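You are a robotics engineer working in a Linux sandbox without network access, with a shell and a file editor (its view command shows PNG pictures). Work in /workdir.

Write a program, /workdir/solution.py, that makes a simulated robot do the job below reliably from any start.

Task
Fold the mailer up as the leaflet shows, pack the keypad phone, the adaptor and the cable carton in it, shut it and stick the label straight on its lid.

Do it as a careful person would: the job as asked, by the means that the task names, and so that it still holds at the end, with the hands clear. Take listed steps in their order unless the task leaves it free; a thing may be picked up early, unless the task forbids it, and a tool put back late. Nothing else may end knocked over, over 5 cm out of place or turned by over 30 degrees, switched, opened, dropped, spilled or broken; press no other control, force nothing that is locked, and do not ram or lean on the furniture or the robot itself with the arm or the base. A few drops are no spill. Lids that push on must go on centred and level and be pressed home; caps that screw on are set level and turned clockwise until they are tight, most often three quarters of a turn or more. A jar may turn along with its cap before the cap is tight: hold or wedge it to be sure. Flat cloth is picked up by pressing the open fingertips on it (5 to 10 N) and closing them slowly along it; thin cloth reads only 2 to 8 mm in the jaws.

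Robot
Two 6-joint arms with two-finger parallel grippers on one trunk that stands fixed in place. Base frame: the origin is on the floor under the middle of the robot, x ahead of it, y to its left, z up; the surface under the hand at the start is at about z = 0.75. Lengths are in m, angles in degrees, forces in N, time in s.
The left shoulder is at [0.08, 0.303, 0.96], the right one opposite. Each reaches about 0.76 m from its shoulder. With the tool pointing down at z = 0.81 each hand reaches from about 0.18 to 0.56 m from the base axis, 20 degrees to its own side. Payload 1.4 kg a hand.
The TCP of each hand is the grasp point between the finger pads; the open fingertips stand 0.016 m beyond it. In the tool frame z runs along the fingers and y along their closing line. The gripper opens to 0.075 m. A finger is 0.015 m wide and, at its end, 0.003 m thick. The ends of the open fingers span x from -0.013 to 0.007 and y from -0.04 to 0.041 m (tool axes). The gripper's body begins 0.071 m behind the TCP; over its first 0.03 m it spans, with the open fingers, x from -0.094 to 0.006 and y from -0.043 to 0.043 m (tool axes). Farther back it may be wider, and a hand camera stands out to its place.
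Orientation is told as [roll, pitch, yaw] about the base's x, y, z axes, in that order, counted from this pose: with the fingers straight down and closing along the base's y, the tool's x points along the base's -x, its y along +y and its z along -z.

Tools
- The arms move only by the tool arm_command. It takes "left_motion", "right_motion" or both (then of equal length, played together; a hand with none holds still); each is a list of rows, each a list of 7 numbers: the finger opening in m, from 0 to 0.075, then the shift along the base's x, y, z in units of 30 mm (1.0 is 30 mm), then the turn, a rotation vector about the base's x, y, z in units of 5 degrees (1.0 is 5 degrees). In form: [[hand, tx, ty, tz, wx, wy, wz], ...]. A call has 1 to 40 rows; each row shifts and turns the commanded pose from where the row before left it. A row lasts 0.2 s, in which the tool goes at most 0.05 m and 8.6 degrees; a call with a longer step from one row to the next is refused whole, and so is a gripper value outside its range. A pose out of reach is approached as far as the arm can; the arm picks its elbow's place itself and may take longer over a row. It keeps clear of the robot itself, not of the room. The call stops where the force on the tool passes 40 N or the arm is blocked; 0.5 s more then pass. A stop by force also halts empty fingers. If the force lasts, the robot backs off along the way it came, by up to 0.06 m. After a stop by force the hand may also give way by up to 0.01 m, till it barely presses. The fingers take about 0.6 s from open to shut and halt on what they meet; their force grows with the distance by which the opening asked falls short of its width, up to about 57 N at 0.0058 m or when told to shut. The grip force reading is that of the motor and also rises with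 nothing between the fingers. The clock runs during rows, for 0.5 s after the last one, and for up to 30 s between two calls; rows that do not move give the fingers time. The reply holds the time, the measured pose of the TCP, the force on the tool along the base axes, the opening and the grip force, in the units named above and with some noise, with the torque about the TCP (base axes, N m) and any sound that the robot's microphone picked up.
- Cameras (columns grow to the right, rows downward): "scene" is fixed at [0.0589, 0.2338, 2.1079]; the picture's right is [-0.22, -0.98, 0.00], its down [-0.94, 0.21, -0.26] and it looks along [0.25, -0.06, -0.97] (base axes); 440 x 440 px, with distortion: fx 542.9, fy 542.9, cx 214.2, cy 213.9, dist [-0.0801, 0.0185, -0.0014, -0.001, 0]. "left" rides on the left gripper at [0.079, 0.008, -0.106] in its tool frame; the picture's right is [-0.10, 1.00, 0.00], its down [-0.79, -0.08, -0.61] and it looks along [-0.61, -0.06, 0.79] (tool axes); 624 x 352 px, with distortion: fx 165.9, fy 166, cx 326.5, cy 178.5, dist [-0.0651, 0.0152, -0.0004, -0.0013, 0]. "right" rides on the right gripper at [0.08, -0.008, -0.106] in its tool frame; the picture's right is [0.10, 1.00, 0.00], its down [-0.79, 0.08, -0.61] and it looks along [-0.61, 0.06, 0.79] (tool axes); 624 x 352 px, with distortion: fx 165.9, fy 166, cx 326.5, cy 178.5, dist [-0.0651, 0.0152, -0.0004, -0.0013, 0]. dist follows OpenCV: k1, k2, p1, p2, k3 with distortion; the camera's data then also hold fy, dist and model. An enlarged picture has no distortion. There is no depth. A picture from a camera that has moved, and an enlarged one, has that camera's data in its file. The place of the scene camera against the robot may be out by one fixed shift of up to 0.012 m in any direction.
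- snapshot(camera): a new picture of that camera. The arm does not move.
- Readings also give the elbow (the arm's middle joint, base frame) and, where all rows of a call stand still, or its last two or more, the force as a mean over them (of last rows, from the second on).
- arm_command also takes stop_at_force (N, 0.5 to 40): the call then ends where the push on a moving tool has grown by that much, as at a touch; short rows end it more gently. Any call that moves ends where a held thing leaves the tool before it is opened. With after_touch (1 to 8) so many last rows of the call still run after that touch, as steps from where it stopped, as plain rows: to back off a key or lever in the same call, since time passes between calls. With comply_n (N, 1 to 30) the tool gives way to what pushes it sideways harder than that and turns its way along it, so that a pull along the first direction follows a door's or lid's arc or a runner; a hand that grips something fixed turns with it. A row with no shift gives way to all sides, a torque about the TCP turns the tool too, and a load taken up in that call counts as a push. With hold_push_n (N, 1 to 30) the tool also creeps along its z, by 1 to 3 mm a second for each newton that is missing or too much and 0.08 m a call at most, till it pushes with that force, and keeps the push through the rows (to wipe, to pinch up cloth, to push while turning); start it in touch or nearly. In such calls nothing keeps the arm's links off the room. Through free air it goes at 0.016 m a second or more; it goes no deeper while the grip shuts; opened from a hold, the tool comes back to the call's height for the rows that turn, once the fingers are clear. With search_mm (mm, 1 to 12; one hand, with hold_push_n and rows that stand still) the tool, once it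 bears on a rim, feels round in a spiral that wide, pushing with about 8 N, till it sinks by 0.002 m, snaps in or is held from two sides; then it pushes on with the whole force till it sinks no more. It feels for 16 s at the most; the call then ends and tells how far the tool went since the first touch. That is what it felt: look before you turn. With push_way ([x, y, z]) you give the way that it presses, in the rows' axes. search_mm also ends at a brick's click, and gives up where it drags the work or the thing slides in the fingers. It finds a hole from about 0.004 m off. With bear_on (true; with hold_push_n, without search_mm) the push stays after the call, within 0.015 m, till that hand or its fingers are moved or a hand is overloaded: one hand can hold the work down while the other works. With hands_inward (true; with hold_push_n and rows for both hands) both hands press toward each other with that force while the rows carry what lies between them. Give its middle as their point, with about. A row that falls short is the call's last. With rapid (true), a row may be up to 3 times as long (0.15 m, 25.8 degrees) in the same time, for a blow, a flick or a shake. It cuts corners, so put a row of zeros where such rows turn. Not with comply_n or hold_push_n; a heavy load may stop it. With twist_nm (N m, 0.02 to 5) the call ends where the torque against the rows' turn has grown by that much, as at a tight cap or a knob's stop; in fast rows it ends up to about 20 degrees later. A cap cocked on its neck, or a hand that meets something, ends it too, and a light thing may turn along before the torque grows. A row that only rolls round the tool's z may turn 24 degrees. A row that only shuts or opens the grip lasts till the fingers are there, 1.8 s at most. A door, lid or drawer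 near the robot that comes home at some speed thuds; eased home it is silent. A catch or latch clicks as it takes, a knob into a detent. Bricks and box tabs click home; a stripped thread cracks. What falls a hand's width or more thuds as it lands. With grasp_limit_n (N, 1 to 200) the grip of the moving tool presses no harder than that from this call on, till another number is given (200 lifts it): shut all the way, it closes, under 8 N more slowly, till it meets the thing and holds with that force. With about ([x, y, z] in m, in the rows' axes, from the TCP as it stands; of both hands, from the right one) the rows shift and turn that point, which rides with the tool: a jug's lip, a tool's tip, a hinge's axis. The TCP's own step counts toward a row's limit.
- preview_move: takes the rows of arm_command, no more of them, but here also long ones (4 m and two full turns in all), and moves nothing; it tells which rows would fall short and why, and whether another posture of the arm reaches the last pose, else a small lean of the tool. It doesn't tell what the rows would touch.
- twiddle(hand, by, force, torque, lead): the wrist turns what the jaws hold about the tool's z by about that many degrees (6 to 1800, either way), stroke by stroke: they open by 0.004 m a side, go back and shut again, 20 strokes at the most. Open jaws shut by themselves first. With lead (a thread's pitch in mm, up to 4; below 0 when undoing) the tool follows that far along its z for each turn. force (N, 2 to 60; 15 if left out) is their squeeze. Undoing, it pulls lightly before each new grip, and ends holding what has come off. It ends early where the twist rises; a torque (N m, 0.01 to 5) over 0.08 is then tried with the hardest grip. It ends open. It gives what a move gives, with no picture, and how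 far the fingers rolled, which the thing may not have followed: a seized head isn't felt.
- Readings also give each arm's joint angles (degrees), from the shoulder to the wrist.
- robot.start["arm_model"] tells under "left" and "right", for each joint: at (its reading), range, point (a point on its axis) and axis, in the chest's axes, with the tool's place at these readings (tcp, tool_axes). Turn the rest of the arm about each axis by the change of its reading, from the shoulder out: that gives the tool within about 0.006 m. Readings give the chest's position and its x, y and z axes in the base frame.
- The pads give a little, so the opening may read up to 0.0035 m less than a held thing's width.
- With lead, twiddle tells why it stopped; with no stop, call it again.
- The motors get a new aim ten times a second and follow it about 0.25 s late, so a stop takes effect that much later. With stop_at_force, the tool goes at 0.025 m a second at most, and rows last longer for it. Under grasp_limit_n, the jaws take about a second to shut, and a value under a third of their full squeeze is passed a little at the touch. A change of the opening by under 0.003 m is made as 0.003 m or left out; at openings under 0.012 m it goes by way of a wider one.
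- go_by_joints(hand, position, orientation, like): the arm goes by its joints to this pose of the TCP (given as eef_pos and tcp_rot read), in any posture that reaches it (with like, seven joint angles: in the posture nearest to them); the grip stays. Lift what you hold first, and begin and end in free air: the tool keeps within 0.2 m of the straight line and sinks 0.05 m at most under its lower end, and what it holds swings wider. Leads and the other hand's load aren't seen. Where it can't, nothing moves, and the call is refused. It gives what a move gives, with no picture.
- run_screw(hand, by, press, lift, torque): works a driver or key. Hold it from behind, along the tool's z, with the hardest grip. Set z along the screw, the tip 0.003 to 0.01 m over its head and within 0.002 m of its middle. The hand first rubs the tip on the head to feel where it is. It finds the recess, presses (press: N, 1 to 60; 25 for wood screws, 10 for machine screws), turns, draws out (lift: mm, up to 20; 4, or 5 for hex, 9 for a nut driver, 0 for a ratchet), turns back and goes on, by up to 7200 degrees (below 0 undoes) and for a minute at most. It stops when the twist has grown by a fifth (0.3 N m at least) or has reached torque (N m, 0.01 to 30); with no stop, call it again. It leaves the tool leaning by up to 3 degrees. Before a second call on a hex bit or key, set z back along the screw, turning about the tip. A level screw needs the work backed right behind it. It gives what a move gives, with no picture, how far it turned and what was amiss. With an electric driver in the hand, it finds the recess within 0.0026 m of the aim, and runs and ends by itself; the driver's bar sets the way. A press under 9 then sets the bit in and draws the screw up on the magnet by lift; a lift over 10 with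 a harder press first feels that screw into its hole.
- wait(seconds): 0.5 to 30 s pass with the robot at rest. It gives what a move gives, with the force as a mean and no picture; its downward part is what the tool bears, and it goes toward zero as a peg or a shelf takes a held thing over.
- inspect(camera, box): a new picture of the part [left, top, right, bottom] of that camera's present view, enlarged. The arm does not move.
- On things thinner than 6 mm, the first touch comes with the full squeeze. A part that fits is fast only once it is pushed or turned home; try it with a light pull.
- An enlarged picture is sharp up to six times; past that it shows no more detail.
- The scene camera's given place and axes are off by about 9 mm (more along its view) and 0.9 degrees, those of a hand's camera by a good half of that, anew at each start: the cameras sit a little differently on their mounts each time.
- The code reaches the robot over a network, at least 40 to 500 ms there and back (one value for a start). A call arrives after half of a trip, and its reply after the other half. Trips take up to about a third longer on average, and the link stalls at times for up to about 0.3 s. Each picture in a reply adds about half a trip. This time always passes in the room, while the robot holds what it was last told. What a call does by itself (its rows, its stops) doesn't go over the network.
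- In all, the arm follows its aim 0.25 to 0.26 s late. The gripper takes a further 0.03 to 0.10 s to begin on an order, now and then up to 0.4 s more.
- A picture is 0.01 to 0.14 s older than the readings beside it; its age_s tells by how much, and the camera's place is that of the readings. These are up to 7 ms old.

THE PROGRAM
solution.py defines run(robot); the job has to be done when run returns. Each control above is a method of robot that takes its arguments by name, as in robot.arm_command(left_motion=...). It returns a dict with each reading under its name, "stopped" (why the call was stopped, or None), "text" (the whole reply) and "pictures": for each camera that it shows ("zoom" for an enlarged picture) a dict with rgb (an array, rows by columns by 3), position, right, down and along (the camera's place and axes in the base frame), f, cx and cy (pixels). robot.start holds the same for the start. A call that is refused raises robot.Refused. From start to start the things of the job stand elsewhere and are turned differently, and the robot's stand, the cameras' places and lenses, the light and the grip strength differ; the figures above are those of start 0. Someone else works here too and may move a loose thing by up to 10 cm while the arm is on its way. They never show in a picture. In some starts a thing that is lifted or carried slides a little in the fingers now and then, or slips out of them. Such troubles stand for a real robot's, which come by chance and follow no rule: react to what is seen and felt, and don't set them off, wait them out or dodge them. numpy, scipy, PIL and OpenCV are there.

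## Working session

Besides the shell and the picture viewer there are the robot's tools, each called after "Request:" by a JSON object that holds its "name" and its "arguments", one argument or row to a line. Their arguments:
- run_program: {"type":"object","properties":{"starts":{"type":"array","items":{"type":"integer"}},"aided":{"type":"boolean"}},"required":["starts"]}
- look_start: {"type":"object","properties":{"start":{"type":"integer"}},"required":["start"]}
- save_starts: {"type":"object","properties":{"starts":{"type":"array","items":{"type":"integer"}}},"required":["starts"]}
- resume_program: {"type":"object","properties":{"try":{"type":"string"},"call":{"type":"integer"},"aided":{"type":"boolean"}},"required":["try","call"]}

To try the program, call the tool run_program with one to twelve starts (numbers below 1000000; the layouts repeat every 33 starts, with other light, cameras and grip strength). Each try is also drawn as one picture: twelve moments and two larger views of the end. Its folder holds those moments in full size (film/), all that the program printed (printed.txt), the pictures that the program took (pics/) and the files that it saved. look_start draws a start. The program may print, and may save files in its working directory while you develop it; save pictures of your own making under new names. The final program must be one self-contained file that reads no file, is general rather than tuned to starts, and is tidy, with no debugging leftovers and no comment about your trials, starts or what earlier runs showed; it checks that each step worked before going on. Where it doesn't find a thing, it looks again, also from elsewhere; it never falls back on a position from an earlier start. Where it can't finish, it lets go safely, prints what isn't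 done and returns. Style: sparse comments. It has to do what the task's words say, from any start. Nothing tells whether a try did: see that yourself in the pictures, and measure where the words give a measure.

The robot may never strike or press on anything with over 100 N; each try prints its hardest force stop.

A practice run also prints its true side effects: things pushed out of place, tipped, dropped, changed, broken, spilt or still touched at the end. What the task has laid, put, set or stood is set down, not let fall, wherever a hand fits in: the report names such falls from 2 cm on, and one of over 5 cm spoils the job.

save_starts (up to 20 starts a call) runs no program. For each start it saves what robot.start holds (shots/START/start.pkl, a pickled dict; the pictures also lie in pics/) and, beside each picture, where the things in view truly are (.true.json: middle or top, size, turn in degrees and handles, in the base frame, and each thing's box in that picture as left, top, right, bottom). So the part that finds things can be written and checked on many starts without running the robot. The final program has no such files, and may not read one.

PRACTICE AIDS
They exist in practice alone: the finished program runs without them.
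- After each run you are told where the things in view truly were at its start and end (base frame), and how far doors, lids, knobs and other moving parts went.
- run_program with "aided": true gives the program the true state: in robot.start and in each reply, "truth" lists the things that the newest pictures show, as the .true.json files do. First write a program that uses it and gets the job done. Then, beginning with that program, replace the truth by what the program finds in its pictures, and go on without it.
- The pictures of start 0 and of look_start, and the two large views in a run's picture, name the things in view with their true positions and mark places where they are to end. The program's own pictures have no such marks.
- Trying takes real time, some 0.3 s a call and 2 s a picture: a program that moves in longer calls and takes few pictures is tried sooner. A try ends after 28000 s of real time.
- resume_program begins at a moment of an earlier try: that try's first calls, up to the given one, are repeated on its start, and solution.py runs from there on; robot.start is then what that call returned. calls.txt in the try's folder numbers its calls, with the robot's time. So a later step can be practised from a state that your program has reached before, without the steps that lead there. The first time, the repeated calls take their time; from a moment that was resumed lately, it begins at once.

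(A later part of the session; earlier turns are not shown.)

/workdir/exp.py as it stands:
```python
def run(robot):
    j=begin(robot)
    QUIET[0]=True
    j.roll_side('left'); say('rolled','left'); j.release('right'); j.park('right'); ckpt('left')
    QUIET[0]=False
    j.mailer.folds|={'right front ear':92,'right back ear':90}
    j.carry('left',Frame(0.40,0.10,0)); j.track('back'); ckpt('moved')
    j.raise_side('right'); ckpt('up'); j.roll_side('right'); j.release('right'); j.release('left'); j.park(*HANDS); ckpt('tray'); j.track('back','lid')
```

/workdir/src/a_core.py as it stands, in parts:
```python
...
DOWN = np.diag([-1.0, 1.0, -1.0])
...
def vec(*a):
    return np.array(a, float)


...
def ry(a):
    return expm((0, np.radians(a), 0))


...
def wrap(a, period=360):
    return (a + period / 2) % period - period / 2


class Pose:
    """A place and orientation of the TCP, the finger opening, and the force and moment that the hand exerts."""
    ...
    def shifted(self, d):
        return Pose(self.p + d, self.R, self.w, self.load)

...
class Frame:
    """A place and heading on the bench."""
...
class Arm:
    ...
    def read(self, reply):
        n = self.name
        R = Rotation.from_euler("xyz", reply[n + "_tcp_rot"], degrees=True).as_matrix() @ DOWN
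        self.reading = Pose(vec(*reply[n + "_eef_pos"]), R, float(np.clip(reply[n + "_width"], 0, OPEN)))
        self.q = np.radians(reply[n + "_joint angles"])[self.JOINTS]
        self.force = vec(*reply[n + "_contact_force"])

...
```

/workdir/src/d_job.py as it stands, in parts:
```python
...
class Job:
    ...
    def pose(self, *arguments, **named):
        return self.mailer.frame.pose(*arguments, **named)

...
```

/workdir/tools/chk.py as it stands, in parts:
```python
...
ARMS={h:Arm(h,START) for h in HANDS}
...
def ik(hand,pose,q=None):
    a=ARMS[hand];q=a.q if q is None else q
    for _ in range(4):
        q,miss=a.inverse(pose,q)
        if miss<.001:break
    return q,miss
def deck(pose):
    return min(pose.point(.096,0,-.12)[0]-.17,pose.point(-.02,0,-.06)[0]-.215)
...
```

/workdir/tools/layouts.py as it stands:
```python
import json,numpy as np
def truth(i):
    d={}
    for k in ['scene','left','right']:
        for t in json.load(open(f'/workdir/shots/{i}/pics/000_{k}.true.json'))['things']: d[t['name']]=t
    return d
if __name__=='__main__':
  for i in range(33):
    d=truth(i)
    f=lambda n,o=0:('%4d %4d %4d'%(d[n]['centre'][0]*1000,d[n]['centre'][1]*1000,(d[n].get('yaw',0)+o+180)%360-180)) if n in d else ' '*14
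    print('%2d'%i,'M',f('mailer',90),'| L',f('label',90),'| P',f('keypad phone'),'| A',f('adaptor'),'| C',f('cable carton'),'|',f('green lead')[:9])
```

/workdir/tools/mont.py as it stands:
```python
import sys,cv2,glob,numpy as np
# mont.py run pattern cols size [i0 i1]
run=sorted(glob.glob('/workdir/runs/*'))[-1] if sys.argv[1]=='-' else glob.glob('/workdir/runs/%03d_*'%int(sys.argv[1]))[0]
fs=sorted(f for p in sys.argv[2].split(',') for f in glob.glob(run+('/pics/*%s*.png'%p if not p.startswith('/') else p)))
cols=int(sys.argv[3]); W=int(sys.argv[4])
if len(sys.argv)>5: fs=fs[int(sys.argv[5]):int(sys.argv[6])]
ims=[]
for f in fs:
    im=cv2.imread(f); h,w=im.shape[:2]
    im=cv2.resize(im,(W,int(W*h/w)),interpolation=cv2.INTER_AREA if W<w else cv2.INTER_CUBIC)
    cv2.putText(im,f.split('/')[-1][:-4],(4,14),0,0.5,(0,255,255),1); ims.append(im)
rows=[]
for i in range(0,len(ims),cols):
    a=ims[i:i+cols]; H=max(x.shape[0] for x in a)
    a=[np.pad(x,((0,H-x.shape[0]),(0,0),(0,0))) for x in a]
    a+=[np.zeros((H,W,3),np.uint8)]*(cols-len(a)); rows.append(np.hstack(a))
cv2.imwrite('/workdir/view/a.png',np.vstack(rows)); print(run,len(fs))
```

Request:
{"name": "resume_program", "arguments": {
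  "try": "058_start22",
  "call": 226,
  "aided": true
}}

```text
start 22: the program ran to its end; ended at 489 s after 53 calls; force stops 0; side effects: none; picture: runs/062_start22/film.png
truly, at the start (base frame, m): mailer middle [0.383, -0.005, 0.751], turned -96.0 degrees; keypad phone middle [0.407, 0.303, 0.758], turned 165.0 degrees; mailer inside top [0.387, -0.005, 0.753], turned -96.0 degrees; adaptor middle [0.557, 0.204, 0.761], turned -84.0 degrees; cable carton middle [0.68, 0.129, 0.759], turned 166.0 degrees; label middle [0.544, -0.313, 0.825], turned -106.0 degrees; mailer right front ear middle [0.287, -0.111, 0.751], turned to -0.0 degrees (shut 90.0, open 0.0); mailer right outer wall middle [0.369, -0.132, 0.751], turned to -0.0 degrees (shut 90.0, open 0.0); mailer right wall top middle [0.365, -0.166, 0.751], turned to 0.0 degrees (shut 90.0, open 0.0); mailer front wall middle [0.299, 0.005, 0.751], turned to -0.0 degrees (shut 90.0, open 0.0); mailer right inner wall middle [0.361, -0.2, 0.751], turned to 0.0 degrees (shut 90.0, open 0.0); mailer right back ear middle [0.454, -0.13, 0.751], turned to 0.0 degrees (shut 90.0, open 0.0); mailer back wall middle [0.468, -0.014, 0.751], turned to -0.0 degrees (shut 90.0, open 0.0); mailer left front ear middle [0.313, 0.12, 0.751], turned to -0.0 degrees (shut 90.0, open 0.0); mailer left wall top middle [0.401, 0.157, 0.751], turned to 0.0 degrees (shut 90.0, open 0.0); mailer left inner wall middle [0.405, 0.191, 0.751], turned to 0.0 degrees (shut 90.0, open 0.0)
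truly, at the end (base frame, m): mailer middle [0.415, 0.092, 0.751], turned -90.0 degrees; keypad phone middle [0.407, 0.303, 0.758], turned 165.0 degrees; mailer inside top [0.419, 0.092, 0.753], turned -90.0 degrees; adaptor middle [0.557, 0.204, 0.761], turned -84.0 degrees; cable carton middle [0.68, 0.129, 0.759], turned 166.0 degrees; label middle [0.544, -0.313, 0.825], turned -106.0 degrees; blue lead middle [0.403, 0.513, 0.752]; green lead middle [0.403, 0.401, 0.752]; blue plug middle [0.511, 0.489, 0.755], turned -90.0 degrees; green plug middle [0.512, 0.425, 0.756], turned -90.0 degrees; blue plug middle [0.51, 0.537, 0.754], turned -90.0 degrees; green plug middle [0.512, 0.377, 0.756], turned -90.0 degrees; mailer left lid wing middle [0.47, 0.2, 0.867], turned to 1.9 degrees (shut 90.0, open 0.0); mailer left wall top middle [0.415, 0.185, 0.815], turned to 84.2 degrees (shut 90.0, open 0.0); mailer left front ear middle [0.385, 0.185, 0.782], turned to 89.5 degrees (shut 90.0, open 0.0); mailer left outer wall middle [0.415, 0.188, 0.783], turned to 89.6 degrees (shut 90.0, open 0.0)
truly, parts that move: mailer right front ear turns from 90 (shut) to 0 (open) degrees: -0 at the start, -0 to 90.1 on the way, 89.5 at the end; mailer right outer wall turns from 90 (shut) to 0 (open) degrees: -0 at the start, -0 to 90.4 on the way, 89.6 at the end; mailer right wall top turns from 90 (shut) to 0 (open) degrees: 0 at the start, 0 to 99.2 on the way, 83.5 at the end; mailer front wall turns from 90 (shut) to 0 (open) degrees: -0 at the start, -0 to 89.1 on the way, 89.1 at the end; mailer right inner wall turns from 90 (shut) to 0 (open) degrees: 0 at the start, 0 to 109.2 on the way, 95.8 at the end; mailer right back ear turns from 90 (shut) to 0 (open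) degrees: 0 at the start, 0 to 90 on the way, 89.5 at the end; mailer back wall turns from 90 (shut) to 0 (open) degrees: -0 at the start, -0 to 87.2 on the way, 87.2 at the end; mailer left front ear turns from 90 (shut) to 0 (open) degrees: -0 at the start, -0 to 90.5 on the way, 89.5 at the end
follow+4 R[1 -77 103] F[-2 -4 2] w20 m[11 -4 2] -1 t1 lbe=90 lfe=90 liw=96 low=90 lwt=84 rfe=90 riw=13 row=90 rwt=28
260 follow+4 R[1 -74 91] F[-2 -3 1] w45 m[11 -4 2] -1 lbe=90 lfe=89 liw=96 low=90 lwt=84 rfe=90 riw=13 row=90 rwt=51
261 follow+4 R[1 -70 75] F[-3 -4 1] w58 m[11 -4 2] -1 lbe=90 lfe=89 liw=96 low=90 lwt=84 rbe=90 rfe=90 riw=12 row=90 rwt=73
262 follow+4 R[3 -72 61] F[0 1 2] w58 m[11 -4 2] -1 lbe=90 lfe=89 liw=97 low=90 lwt=84 rbe=90 rfe=90 riw=12 row=90 rwt=88
263 follow+4 R[3 -77 46] F[0 1 3] w58 m[11 -4 1] -1 lbe=90 lfe=89 liw=97 low=90 lwt=84 rbe=90 rfe=90 riw=18 row=90 rwt=99
264 follow+4 R[3 -78 45] F[-1 1 4] w58 m[11 -4 1] -1 lbe=90 lfe=89 liw=97 low=90 lwt=84 rbe=90 rfe=90 riw=19 row=90 rwt=99
265 follow+4 R[2 -78 44] F[-1 0 3] w58 m[11 -4 1] -1 lbe=90 lfe=89 liw=97 low=90 lwt=84 rbe=90 rfe=90 riw=20 row=90 rwt=99
266 follow+4 R[1 -81 42] F[0 2 2] w58 m[11 -4 1] -1 lbe=90 lfe=90 liw=97 low=90 lwt=84 rbe=90 rfe=90 riw=24 row=90 rwt=99
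267 roll_side+5 R[2 -99 17] F[0 2 5] w55 m[11 -4 1] -1 lbe=90 lfe=90 liw=97 low=90 lwt=84 rbe=89 rfe=89 riw=63 row=89 rwt=98
268 roll_side+7 R[4 -90 19] F[1 0 3] w8 g56 m[12 -4 1] 0 lbe=90 lfe=90 liw=97 low=90 lwt=84 rbe=90 rfe=90 riw=109 row=90 rwt=71
269 roll_side+8 R[3 -91 17] F[0 0 8] w9 g9 m[12 -4 1] 0 lbe=90 lfe=90 liw=97 low=90 lwt=84 rbe=90 rfe=90 riw=106 row=90 rwt=74
  [270] >> heard: click, click
270 roll_side+9 R[-1 -93 2] F[1 2 15] w9 g10 m[12 -4 1] 0 lbe=90 lfe=90 liw=96 low=90 lwt=84 rbe=90 rfe=90 riw=97 row=90 rwt=84
271 roll_side+10 R[1 -92 4] F[0 0 8] w8 g56 m[12 -4 1] 0 lbe=90 lfe=90 liw=96 low=90 lwt=84 rbe=90 rfe=90 riw=97 row=90 rwt=84
272 release+2 R[4 -92 9] F[-3 -2 -1] w8 g56 m[12 -4 2] 0 lbe=90 lfe=90 liw=96 low=90 lwt=84 rbe=90 rfe=90 riw=97 row=90 rwt=84
273 release+3 R[7 -89 12] F[0 0 -1] w30 m[12 -4 2] 0 lbe=90 lfe=90 liw=96 low=90 lwt=84 rbe=90 rfe=90 riw=96 row=90 rwt=84
274 let_go+4 R[-43 -94 111] F[1 -1 -2] w30 m[12 -4 2] 0 fw=89 lbe=90 lfe=90 liw=96 low=90 lwt=84 rfe=90 riw=96 row=90 rwt=84
275 release+2 L[5 93 11] F[0 -1 -1] w8 g56 m[16 -5 4] 0 fw=89 lbe=90 lfe=90 liw=96 low=90 lwt=84 rfe=90 riw=96 row=90 rwt=84
276 release+3 L[7 92 12] F[1 0 -2] w30 m[16 -6 1] 0 fw=89 lbe=90 lfe=90 liw=95 low=90 lwt=84 rfe=90 riw=96 row=90 rwt=84
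277 let_go+4 L[-42 92 106] F[1 0 -1] w30 m[16 -6 1] 0 lfe=90 liw=95 llwg=2 low=90 lwt=84 rfe=90 riw=96 row=90 rwt=84
== ckpt tray call 278
   track [406.  95.] -0.1 {'back': 91, 'lid': -3} 0.39
279 seen m[9 -3 1] 0 lfe=90 llwg=2 low=90 lwt=84
```

```bash
cd /workdir
python3 tools/mont.py 62 zoom 2 700; python3 - <<'E'
import cv2,json
im=cv2.imread('/workdir/start0/pics/000_scene.png')
import glob
print(glob.glob('/workdir/pics/*')[:10], glob.glob('/workdir/runs/00[0-9]*/pics/*zoom*.png')[:10])
E
```

```text
/workdir/runs/062_start22 2
[] ['/workdir/runs/008_start13/pics/042_zoom.png', '/workdir/runs/006_start16/pics/044_zoom.png', '/workdir/runs/006_start16/pics/050_zoom.png', '/workdir/runs/006_start16/pics/046_zoom.png', '/workdir/runs/004_start16/pics/011_zoom.png', '/workdir/runs/004_start16/pics/004_zoom.png', '/workdir/runs/004_start16/pics/008_zoom.png', '/workdir/runs/004_start16/pics/005_zoom.png', '/workdir/runs/004_start16/pics/007_zoom.png', '/workdir/runs/004_start16/pics/009_zoom.png']
```

View /workdir/view/a.png

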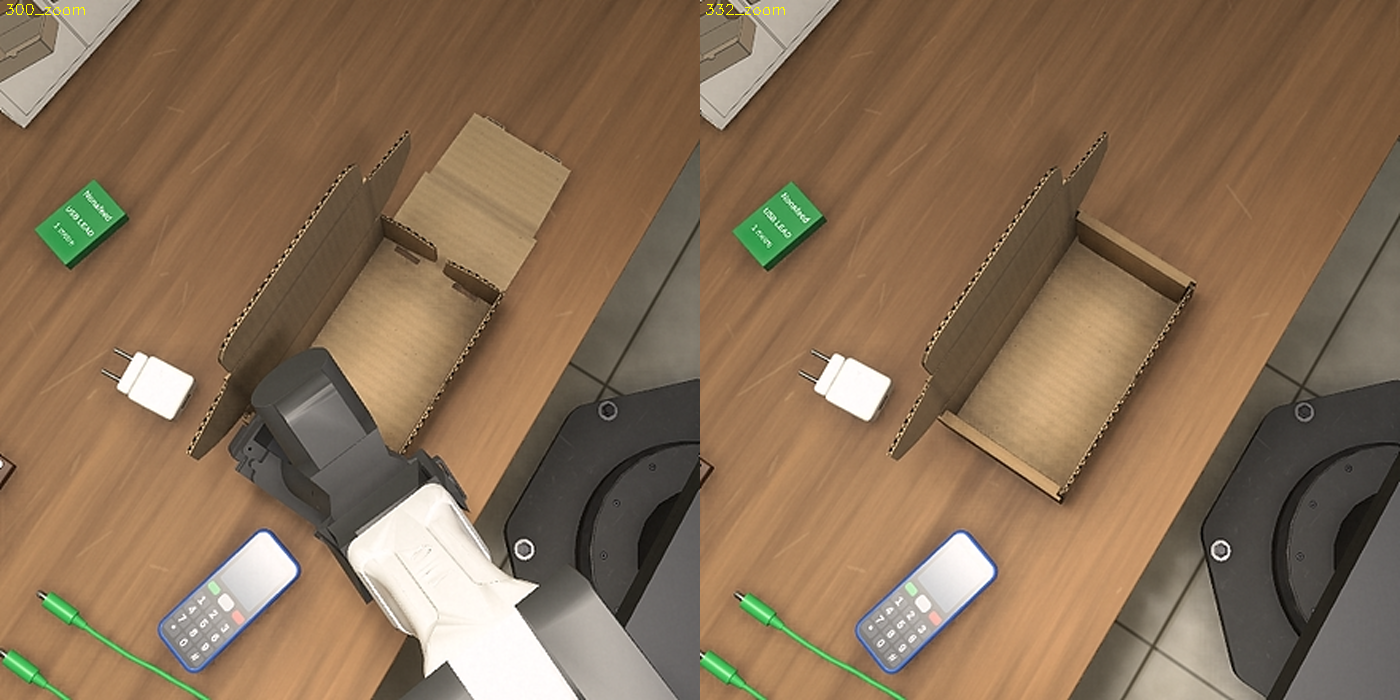

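```bash
cd /workdir
cat > /tmp/t.py <<'E'
exec(open('/workdir/tools/opt.py').read())
from layouts import truth
a=ARMS['left']
q0=ik('left',Pose(vec(.33,.33,.9),DOWN,0))[0]
for i in range(33):
    d=truth(i); s='%2d'%i
    for n in ('keypad phone','adaptor','cable carton'):
        t=d[n]; c=t['centre']; ok=[]
        for flip in (0,180):
            h=wrap(t['yaw']+90+flip)
            for tilt in (28,36,42):
                p=Frame(c[0]-.008,c[1],h).pose((0,0,.006),ry(-tilt),.06)
                q,miss=ik('left',p,q0); q2,miss2=ik('left',p.shifted(vec(0,0,.06)),q)
                if max(miss,miss2)<.001 and deck(p)>0: ok.append('%d/%d'%(h,tilt)); break
        s+=' | %3d %3d r%3d h%4d %-16s'%(c[0]*1e3,c[1]*1e3,1e3*np.hypot(c[0]-.06,c[1]-.3),wrap(t['yaw']+90,180),' '.join(ok) or '-----')
    print(s)
E
python3 /tmp/t.py
```

```text
 0 | 325 451 r305 h -83 97/28            | 433 417 r390 h -29 -29/28           | 590 314 r530 h  18 18/28           
 1 | 352 323 r292 h -70 -70/28           | 521 245 r464 h -51 -51/28           | 472 347 r414 h  60 60/28           
 2 | 381 135 r360 h  21 21/28            | 494 232 r439 h  41 41/28            | 721  96 r691 h  31 -----           
 3 | 419 319 r359 h  11 11/28            | 715 196 r663 h -58 -----            | 555 261 r496 h  78 78/28 -102/28   
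 4 | 240 252 r186 h  65 -----            | 479 223 r426 h -76 -76/28           | 356 300 r296 h  28 28/28           
 5 | 229 319 r170 h  87 87/28            | 342 374 r291 h -90 90/28            | 524 248 r466 h  89 89/28 -91/28    
 6 | 426 333 r367 h  23 23/28            | 656 244 r598 h -19 -19/28           | 539 268 r480 h -33 -33/28          
 7 | 379 410 r337 h -55 -55/28 125/28    | 545 344 r486 h  70 70/28            | 557 441 r516 h  30 30/28           
 8 | 412 260 r354 h  25 25/28            | 633 246 r575 h  66 -----            | 726 126 r688 h -76 -----           
 9 | 426 337 r367 h -56 -56/28           | 557 267 r498 h -42 -42/28           | 535 173 r491 h  15 15/28           
10 | 331 172 r299 h  79 -101/28          | 514 205 r463 h -87 93/28 -87/28     | 417 198 r371 h  85 85/28 -95/28    
11 | 408 281 r348 h  15 15/28            | 623 292 r563 h  26 26/28            | 514 367 r458 h -62 -62/28          
12 | 390 271 r331 h -13 -13/28           | 556 208 r504 h  57 57/28            | 632 230 r576 h  87 -----           
13 | 355 357 r300 h  41 41/28            | 561 262 r502 h -11 -11/28           | 627 171 r581 h  10 10/28           
14 | 323 420 r289 h  50 50/28            | 550 330 r490 h -29 -29/28           | 453 349 r396 h  -2 -2/28           
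15 | 384 422 r346 h  82 82/28            | 667 326 r607 h -14 -14/36           | 484 441 r446 h  35 35/28           
16 | 434 315 r374 h  22 22/28            | 695 184 r645 h  71 -----            | 554 240 r497 h  27 27/28           
17 | 413 391 r364 h -69 111/28 -69/28    | 431 252 r374 h  76 -104/28 76/28    | 592 378 r537 h -37 -37/28          
18 | 410 228 r357 h -62 -62/28           | 658  92 r633 h -33 -33/36           | 624 189 r574 h -10 -10/28          
19 | 287 127 r285 h  78 -102/28          | 593 194 r543 h -72 -72/28           | 402 261 r344 h -60 -60/28          
20 | 453 373 r399 h  27 27/28            | 601 234 r545 h  11 11/28            | 655 341 r596 h   6 6/28            
21 | 426 214 r375 h -55 -55/28           | 548 128 r517 h   3 3/28             | 543 213 r490 h  72 -108/28 72/28   
22 | 407 303 r347 h  75 -105/28 75/28    | 557 204 r506 h   6 6/28             | 680 129 r643 h  76 -----           
23 | 297 299 r237 h  85 -95/28 85/28     | 487 351 r430 h  51 51/28            | 589 182 r542 h -38 -38/28          
24 | 560 334 r501 h   6 6/28             | 666 331 r606 h  72 -----            | 405 424 r366 h  76 76/28           
25 | 534 164 r493 h -88 -88/28           | 302 255 r246 h  40 40/28            | 413 299 r353 h  18 18/28           
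26 | 449 282 r389 h  61 61/28            | 546 200 r496 h  61 61/28            | 654 294 r594 h  47 47/36           
27 | 287 312 r227 h  12 -----            | 402 307 r342 h -56 -56/28           | 453 196 r406 h  11 11/28           
28 | 377 296 r317 h  71 71/28            | 508 393 r457 h -24 -24/28           | 630 278 r570 h  33 33/28           
29 | 309 375 r260 h -26 -----            | 488 308 r428 h  88 88/28 -92/28     | 636 315 r576 h  -2 -2/28           
30 | 403 298 r343 h -49 -49/28           | 518 315 r458 h  -6 -6/28            | 575 164 r532 h  70 -----           
31 | 343 395 r298 h  21 21/28            | 455 396 r406 h -70 110/28 -70/28    | 515 300 r455 h  12 12/28           
32 | 374 376 r323 h  20 20/28            | 508 472 r479 h -20 -20/28           | 573 357 r516 h -77 -77/28          
```

```bash
cd /workdir; ls; cat build.sh; wc -l src/*.py dev.py exp.py tools/*.py
```

```text
__pycache__
build.sh
dev.py
exp.py
lib.py
pics
runs
shots
solution.py
src
start0
tools
view
#!/bin/bash
# build.sh final | build.sh [run# ckptname]
cd /workdir
if [ "$1" = final ]; then cat src/*.py > solution.py; python3 -m py_compile solution.py; exit; fi
python3 - "$@" <<'P'
import sys,glob,base64,zlib,pickle
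st=''
if len(sys.argv)>2:
    run=sorted(glob.glob("/workdir/runs/"+(sys.argv[1] if "_" in sys.argv[1] else "%03d_*"%int(sys.argv[1]))))[-1]
    raw=open(run+'/ck_%s.pkl'%sys.argv[2],'rb').read(); st=base64.b64encode(zlib.compress(raw)).decode()
    print('resume',run.split('/')[-1],'call',pickle.loads(raw)[0])
src=''.join(open(f).read() for f in sorted(glob.glob('/workdir/src/*.py')))
open('/workdir/solution.py','w').write(src+open('/workdir/dev.py').read()+'\nSTATE=%r\n'%st+open('/workdir/exp.py').read())
P
python3 -m py_compile solution.py
  296 src/a_core.py
  226 src/b_see.py
  124 src/c_eyes.py
   87 src/d_job.py
  236 src/e_fold.py
  123 dev.py
    8 exp.py
   71 tools/calib.py
   35 tools/calib2.py
   63 tools/chk.py
    4 tools/env.py
   23 tools/geo.py
   11 tools/layouts.py
   17 tools/mont.py
   11 tools/montage.py
   35 tools/opt.py
   13 tools/t_blank.py
   31 tools/t_body.py
   14 tools/t_body2.py
    8 tools/t_fric.py
   16 tools/t_stiff.py
   14 tools/tips.py
 1466 total
```

```bash
cd /workdir; cat src/a_core.py
```

```text
"""Folds a roll-end mailer, packs three things in it, shuts it and labels it.

Lengths are in metres and angles in degrees. The mailer's frame has its origin on the bench under
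the middle of the floor panel, u towards the lid, v to the left and z up.
"""
import copy

import cv2
import numpy as np
from scipy.ndimage import map_coordinates
from scipy.optimize import least_squares
from scipy.spatial.transform import Rotation

BENCH = 0.75
HANDS = ("left", "right")
SIDE = {"left": 1, "right": -1}
OTHER = {"left": "right", "right": "left"}
DOWN = np.diag([-1.0, 1.0, -1.0])
OPEN = 0.075
TIP = 0.016


class Trouble(Exception):
    """A step could not be finished."""


def vec(*a):
    return np.array(a, float)


def unit(a):
    return a / np.linalg.norm(a)


def cross(a, b):
    return vec(a[1] * b[2] - a[2] * b[1], a[2] * b[0] - a[0] * b[2], a[0] * b[1] - a[1] * b[0])


def expm(w):
    return cv2.Rodrigues(np.asarray(w, float))[0]


def logm(R):
    return Rotation.from_matrix(R).as_rotvec()


def rx(a):
    return expm((np.radians(a), 0, 0))


def ry(a):
    return expm((0, np.radians(a), 0))


def rz(a):
    return expm((0, 0, np.radians(a)))


def sin(a):
    return np.sin(np.radians(a))


def cos(a):
    return np.cos(np.radians(a))


def wrap(a, period=360):
    return (a + period / 2) % period - period / 2


class Pose:
    """A place and orientation of the TCP, the finger opening, and the force and moment that the hand exerts."""

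    def __init__(self, p, R, w, load=(0,) * 6):
        self.p, self.R, self.w, self.load = p, R, w, vec(*load)

    def point(self, x=0.0, y=0.0, z=TIP):
        return self.p + self.R @ vec(x, y, z)

    def shifted(self, d):
        return Pose(self.p + d, self.R, self.w, self.load)

    def opened(self, w):
        return Pose(self.p, self.R, w, self.load)

    def pushing(self, force, point=(0, 0, TIP)):
        return Pose(self.p, self.R, self.w, self.load + np.r_[force, cross(self.R @ vec(*point), force)])

    def towards(self, other, s):
        turn = expm(s * logm(other.R @ self.R.T))
        return Pose(self.p + s * (other.p - self.p), turn @ self.R, self.w + s * (other.w - self.w),
                    self.load + s * (other.load - self.load))


class Frame:
    """A place and heading on the bench."""

    def __init__(self, x, y, yaw):
        self.o, self.yaw, self.R = vec(x, y, BENCH), yaw, rz(yaw)

    def out(self, p):
        return np.asarray(p, float) @ self.R.T + self.o

    def into(self, p):
        return (np.asarray(p, float) - self.o) @ self.R

    def pose(self, p, turn, w, point=(0, 0, TIP), push=(0, 0, 0)):
        """The pose, turned so from pointing down, that puts this point of the tool at p."""
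        R = self.R @ turn @ DOWN
        return Pose(self.out(p) - R @ vec(*point), R, w).pushing(self.R @ push, point)

    def swung(self, pose, pivot, turn):
        pivot, turn = self.out(pivot), self.R @ turn @ self.R.T
        return Pose(pivot + turn @ (pose.p - pivot), turn @ pose.R, pose.w, pose.load)


class Arm:
    """Kinematics of one arm, and a linear model of how far it truly lies from its readings."""

    JOINTS = [0, 1, 3, 4, 5, 6]
    # joint zeros, sag, shift and tilt of the mount, link lengths, then the camera's shift and turn
    MEAN = vec(*[0] * 6, 0.0005, 0.002, 0.007, 0.008, *[0] * 13)
    SPREAD = vec(*[0.012] * 3, *[0.04] * 3, 0.001, 0.002, 0.005, 0.01, *[0.004] * 3, 0.004, 0.004,
                 0.002, 0.002, *[0.004] * 3, *[0.006] * 3)
    STIFFNESS = vec(68, 68, 68, 11, 11, 10)
    FRICTION = np.radians([0.17, 0.72, 0.52, 0.42, 0.33, 0.33])
    DROOP = np.radians([0, 0, -0.28, 0.12, 0, 0])
    REVERSAL = np.radians([0.1, 0.15, 0.15, 0.3, 0.3, 0.3])

    def __init__(self, name, start):
        model = start["arm_model"][name]
        chest = vec(*start["chest position"])
        self.name = name
        self.zero = np.radians(model["at"])[self.JOINTS]
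        self.limits = np.radians(model["range"])[self.JOINTS]
        self.points = np.array(model["point"])[self.JOINTS] + chest
        self.axes = np.array([unit(vec(*model["axis"][j])) for j in self.JOINTS])
        self.tcp = vec(*model["tcp"]) + chest
        self.tool = Rotation.from_matrix(np.array(model["tool_axes"]).T).as_matrix()
        self.errors = self.MEAN.copy()
        self.read(start)
        self.restart(self.reading.w)

    def restart(self, w):
        """Takes the measured pose for the commanded one, as the robot does after a stop."""
        self.command, self.aim = self.reading.opened(w), self.actual.opened(w)
        self.wanted, self.heading, self.bias = self.q, np.zeros(6), np.zeros(3)

    def read(self, reply):
        n = self.name
        R = Rotation.from_euler("xyz", reply[n + "_tcp_rot"], degrees=True).as_matrix() @ DOWN
        self.reading = Pose(vec(*reply[n + "_eef_pos"]), R, float(np.clip(reply[n + "_width"], 0, OPEN)))
        self.q = np.radians(reply[n + "_joint angles"])[self.JOINTS]
        self.force = vec(*reply[n + "_contact_force"])

    def forward(self, q):
        R, t, axes, points = np.eye(3), np.zeros(3), [], []
        for axis, point, angle in zip(self.axes, self.points, q - self.zero):
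            axes.append(R @ axis)
            points.append(R @ point + t)
            turn = expm(axis * angle)
            t = t + R @ (point - turn @ point)
            R = R @ turn
        p, axes, points = R @ self.tcp + t, np.array(axes), np.array(points)
        return p, R @ self.tool, np.vstack([np.cross(axes, p - points).T, axes.T]), points

    def inverse(self, pose, q):
        """Joint angles for a pose, and how far they miss it."""
        for _ in range(30):
            p, R, J, _ = self.forward(q)
            e = np.r_[pose.p - p, 0.2 * logm(pose.R @ R.T)]
            if np.linalg.norm(e) < 2e-4:
                break
            J[3:] *= 0.2
            step = J.T @ np.linalg.solve(J @ J.T + 1e-5 * np.eye(6), e)
            q = q + step / max(1.0, abs(step).max() / 0.4)
            q = np.clip(q, self.limits[:, 0] + 0.04, self.limits[:, 1] - 0.04)
            q[2] = max(q[2], 0.6)
        return q, np.linalg.norm(e)

    def error_terms(self, q):
        """The TCP's shift and turn for one unit of each of the arm's own errors."""
        p, R, J, pts = self.forward(q)
        masses = [(pts[1:3].mean(0), 1.2, 1), (pts[2:4].mean(0), 1.0, 2), (pts[3], 0.8, 3),
                  (p + R @ vec(-0.04, 0, -0.1), 0.7, 5)]
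        load = [sum(cross(c - pts[j], (0, 0, -9.8 * m)) @ J[3:, j] for c, m, last in masses if last >= j)
                for j in range(1, 5)]
        shifts = [np.r_[d, 0, 0, 0] for d in np.eye(3)]
        tilts = [np.r_[cross(a, p - pts[0]), a] for a in np.eye(3)[:2]]
        links = [np.r_[unit(pts[j + 1] - pts[j]), 0, 0, 0] for j in (1, 2)]
        return np.column_stack([J, J[:, 1:5] * load, *shifts, *tilts, *links])

    def corrected(self, pose, q, sign=1):
        e = sign * self.error_terms(q) @ self.errors[:-6]
        return Pose(pose.p + e[:3], expm(e[3:]) @ pose.R, pose.w)

    @property
    def actual(self):
        return self.corrected(self.reading, self.q)

    def reaches(self, *poses):
        q = self.q
        for pose in poses:
            q, miss = self.inverse(pose, q)
            if miss > 0.002:
                return False
        return True

    @property
    def lag(self):
        return self.aim.point() - self.actual.point()

    def lean_in(self, most):
        """Adds the push that makes up for the lag, up to so many newtons in the soft directions."""
        _, R, J, _ = self.forward(self.q)
        J = J[:3] + np.cross(J[3:].T, TIP * R[:, 2]).T
        give, ways = np.linalg.eigh(J / self.STIFFNESS @ J.T)
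        most = np.maximum(most, 0.004 / give)
        self.bias = ways @ np.clip(self.bias @ ways + 0.75 * (self.lag @ ways) / give, -most, most)

    def rows(self, way):
        """Command rows that lead the soft joints by their friction and by the push that is wanted."""
        q, rows = self.q, []
        for k, pose in enumerate(way):
            q, _ = self.inverse(pose, q)
            q, _ = self.inverse(self.corrected(pose, q, -1), q)
            wanted = q + self.forward(q)[2].T @ pose.pushing(self.bias).load / self.STIFFNESS
            self.heading = np.clip(self.heading + (wanted - self.wanted) / self.REVERSAL, -1, 1)
            self.wanted = wanted
            p, R = self.forward(wanted + self.FRICTION * self.heading + self.DROOP)[:2]
            while True:
                shift, turn = p - self.command.p, logm(R @ self.command.R.T)
                s = 1 / max(1.0, np.linalg.norm(shift) / 0.049, np.linalg.norm(turn) / np.radians(8.5))
                w = float(np.clip(pose.w, 0, OPEN))
                rows.append([w, *(s * shift / 0.03).tolist(), *(s * np.degrees(turn) / 5).tolist()])
                self.command = Pose(self.command.p + s * shift, expm(s * turn) @ self.command.R, w)
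                if s == 1 or k < len(way) - 1:
                    break
        self.aim = way[-1]
        return rows


class Rig:
    """Moves the two arms along paths that are given in true coordinates."""

    def __init__(self, robot):
        self.robot = robot
        self.arm = {h: Arm(h, robot.start) for h in HANDS}
        self.reply = robot.start

    def call(self, **arguments):
        self.reply = self.robot.arm_command(**arguments)
        for arm in self.arm.values():
            arm.read(self.reply)
        return self.reply["stopped"]

    def move(self, step=0.02, turn=6.0, rest=0, options=None, **paths):
        """Goes through the poses given for each hand; says whether it got to the end."""
        paths = {h: list(p) if isinstance(p, (list, tuple)) else [p] for h, p in paths.items()}
        ways = {h: [self.arm[h].aim] for h in paths}
        for k in range(max(map(len, paths.values()))):
            legs = {h: (ways[h][-1], p[min(k, len(p) - 1)]) for h, p in paths.items()}
            n = int(np.ceil(max(max(np.linalg.norm(b.p - a.p) / step, abs(b.w - a.w) / max(step, 0.006),
                                    np.degrees(np.linalg.norm(logm(b.R @ a.R.T))) / turn,
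                                    np.linalg.norm(b.load - a.load) / 6, 1)
                                for a, b in legs.values())))
            for h, (a, b) in legs.items():
                ways[h] += [a.towards(b, (i + 1) / n) for i in range(n)]
        rows = {h: self.arm[h].rows(way[1:] + way[-1:] * rest) for h, way in ways.items()}
        length = max(map(len, rows.values()))
        rows = {h: r + [[r[-1][0], 0, 0, 0, 0, 0, 0]] * (length - len(r)) for h, r in rows.items()}
        for i in range(0, length, 40):
            stopped = self.call(**{h + "_motion": r[i:i + 40] for h, r in rows.items()}, **options or {})
            short = [h for h in paths if f"{h} hand out of reach" in self.reply["text"]]
            for h in HANDS if stopped else paths if short and i + 40 < length else short:
                self.arm[h].restart(rows[h][i:i + 40][-1][0] if h in rows else self.arm[h].aim.w)
            if stopped or short:
                return False
        return True

    def follow(self, hand, poses, step=0.01, most=4.0, within=0.002):
        """Goes through the poses, making up for light loads as they show; says whether it got there."""
        arm = self.arm[hand]
        for k, pose in enumerate(poses + poses[-1:] * 3):
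            if not self.move(step, **{hand: pose}):
                return False
            if k >= len(poses) - 1 and np.linalg.norm(arm.lag) < within:
                return True
            arm.lean_in(most)
        return np.linalg.norm(arm.lag) < 3 * within

    def relax(self, hand):
        self.arm[hand].bias = np.zeros(3)

    def nudge(self, hand, shift, step=0.01):
        return self.move(step, **{hand: self.arm[hand].aim.shifted(vec(*shift))})
```

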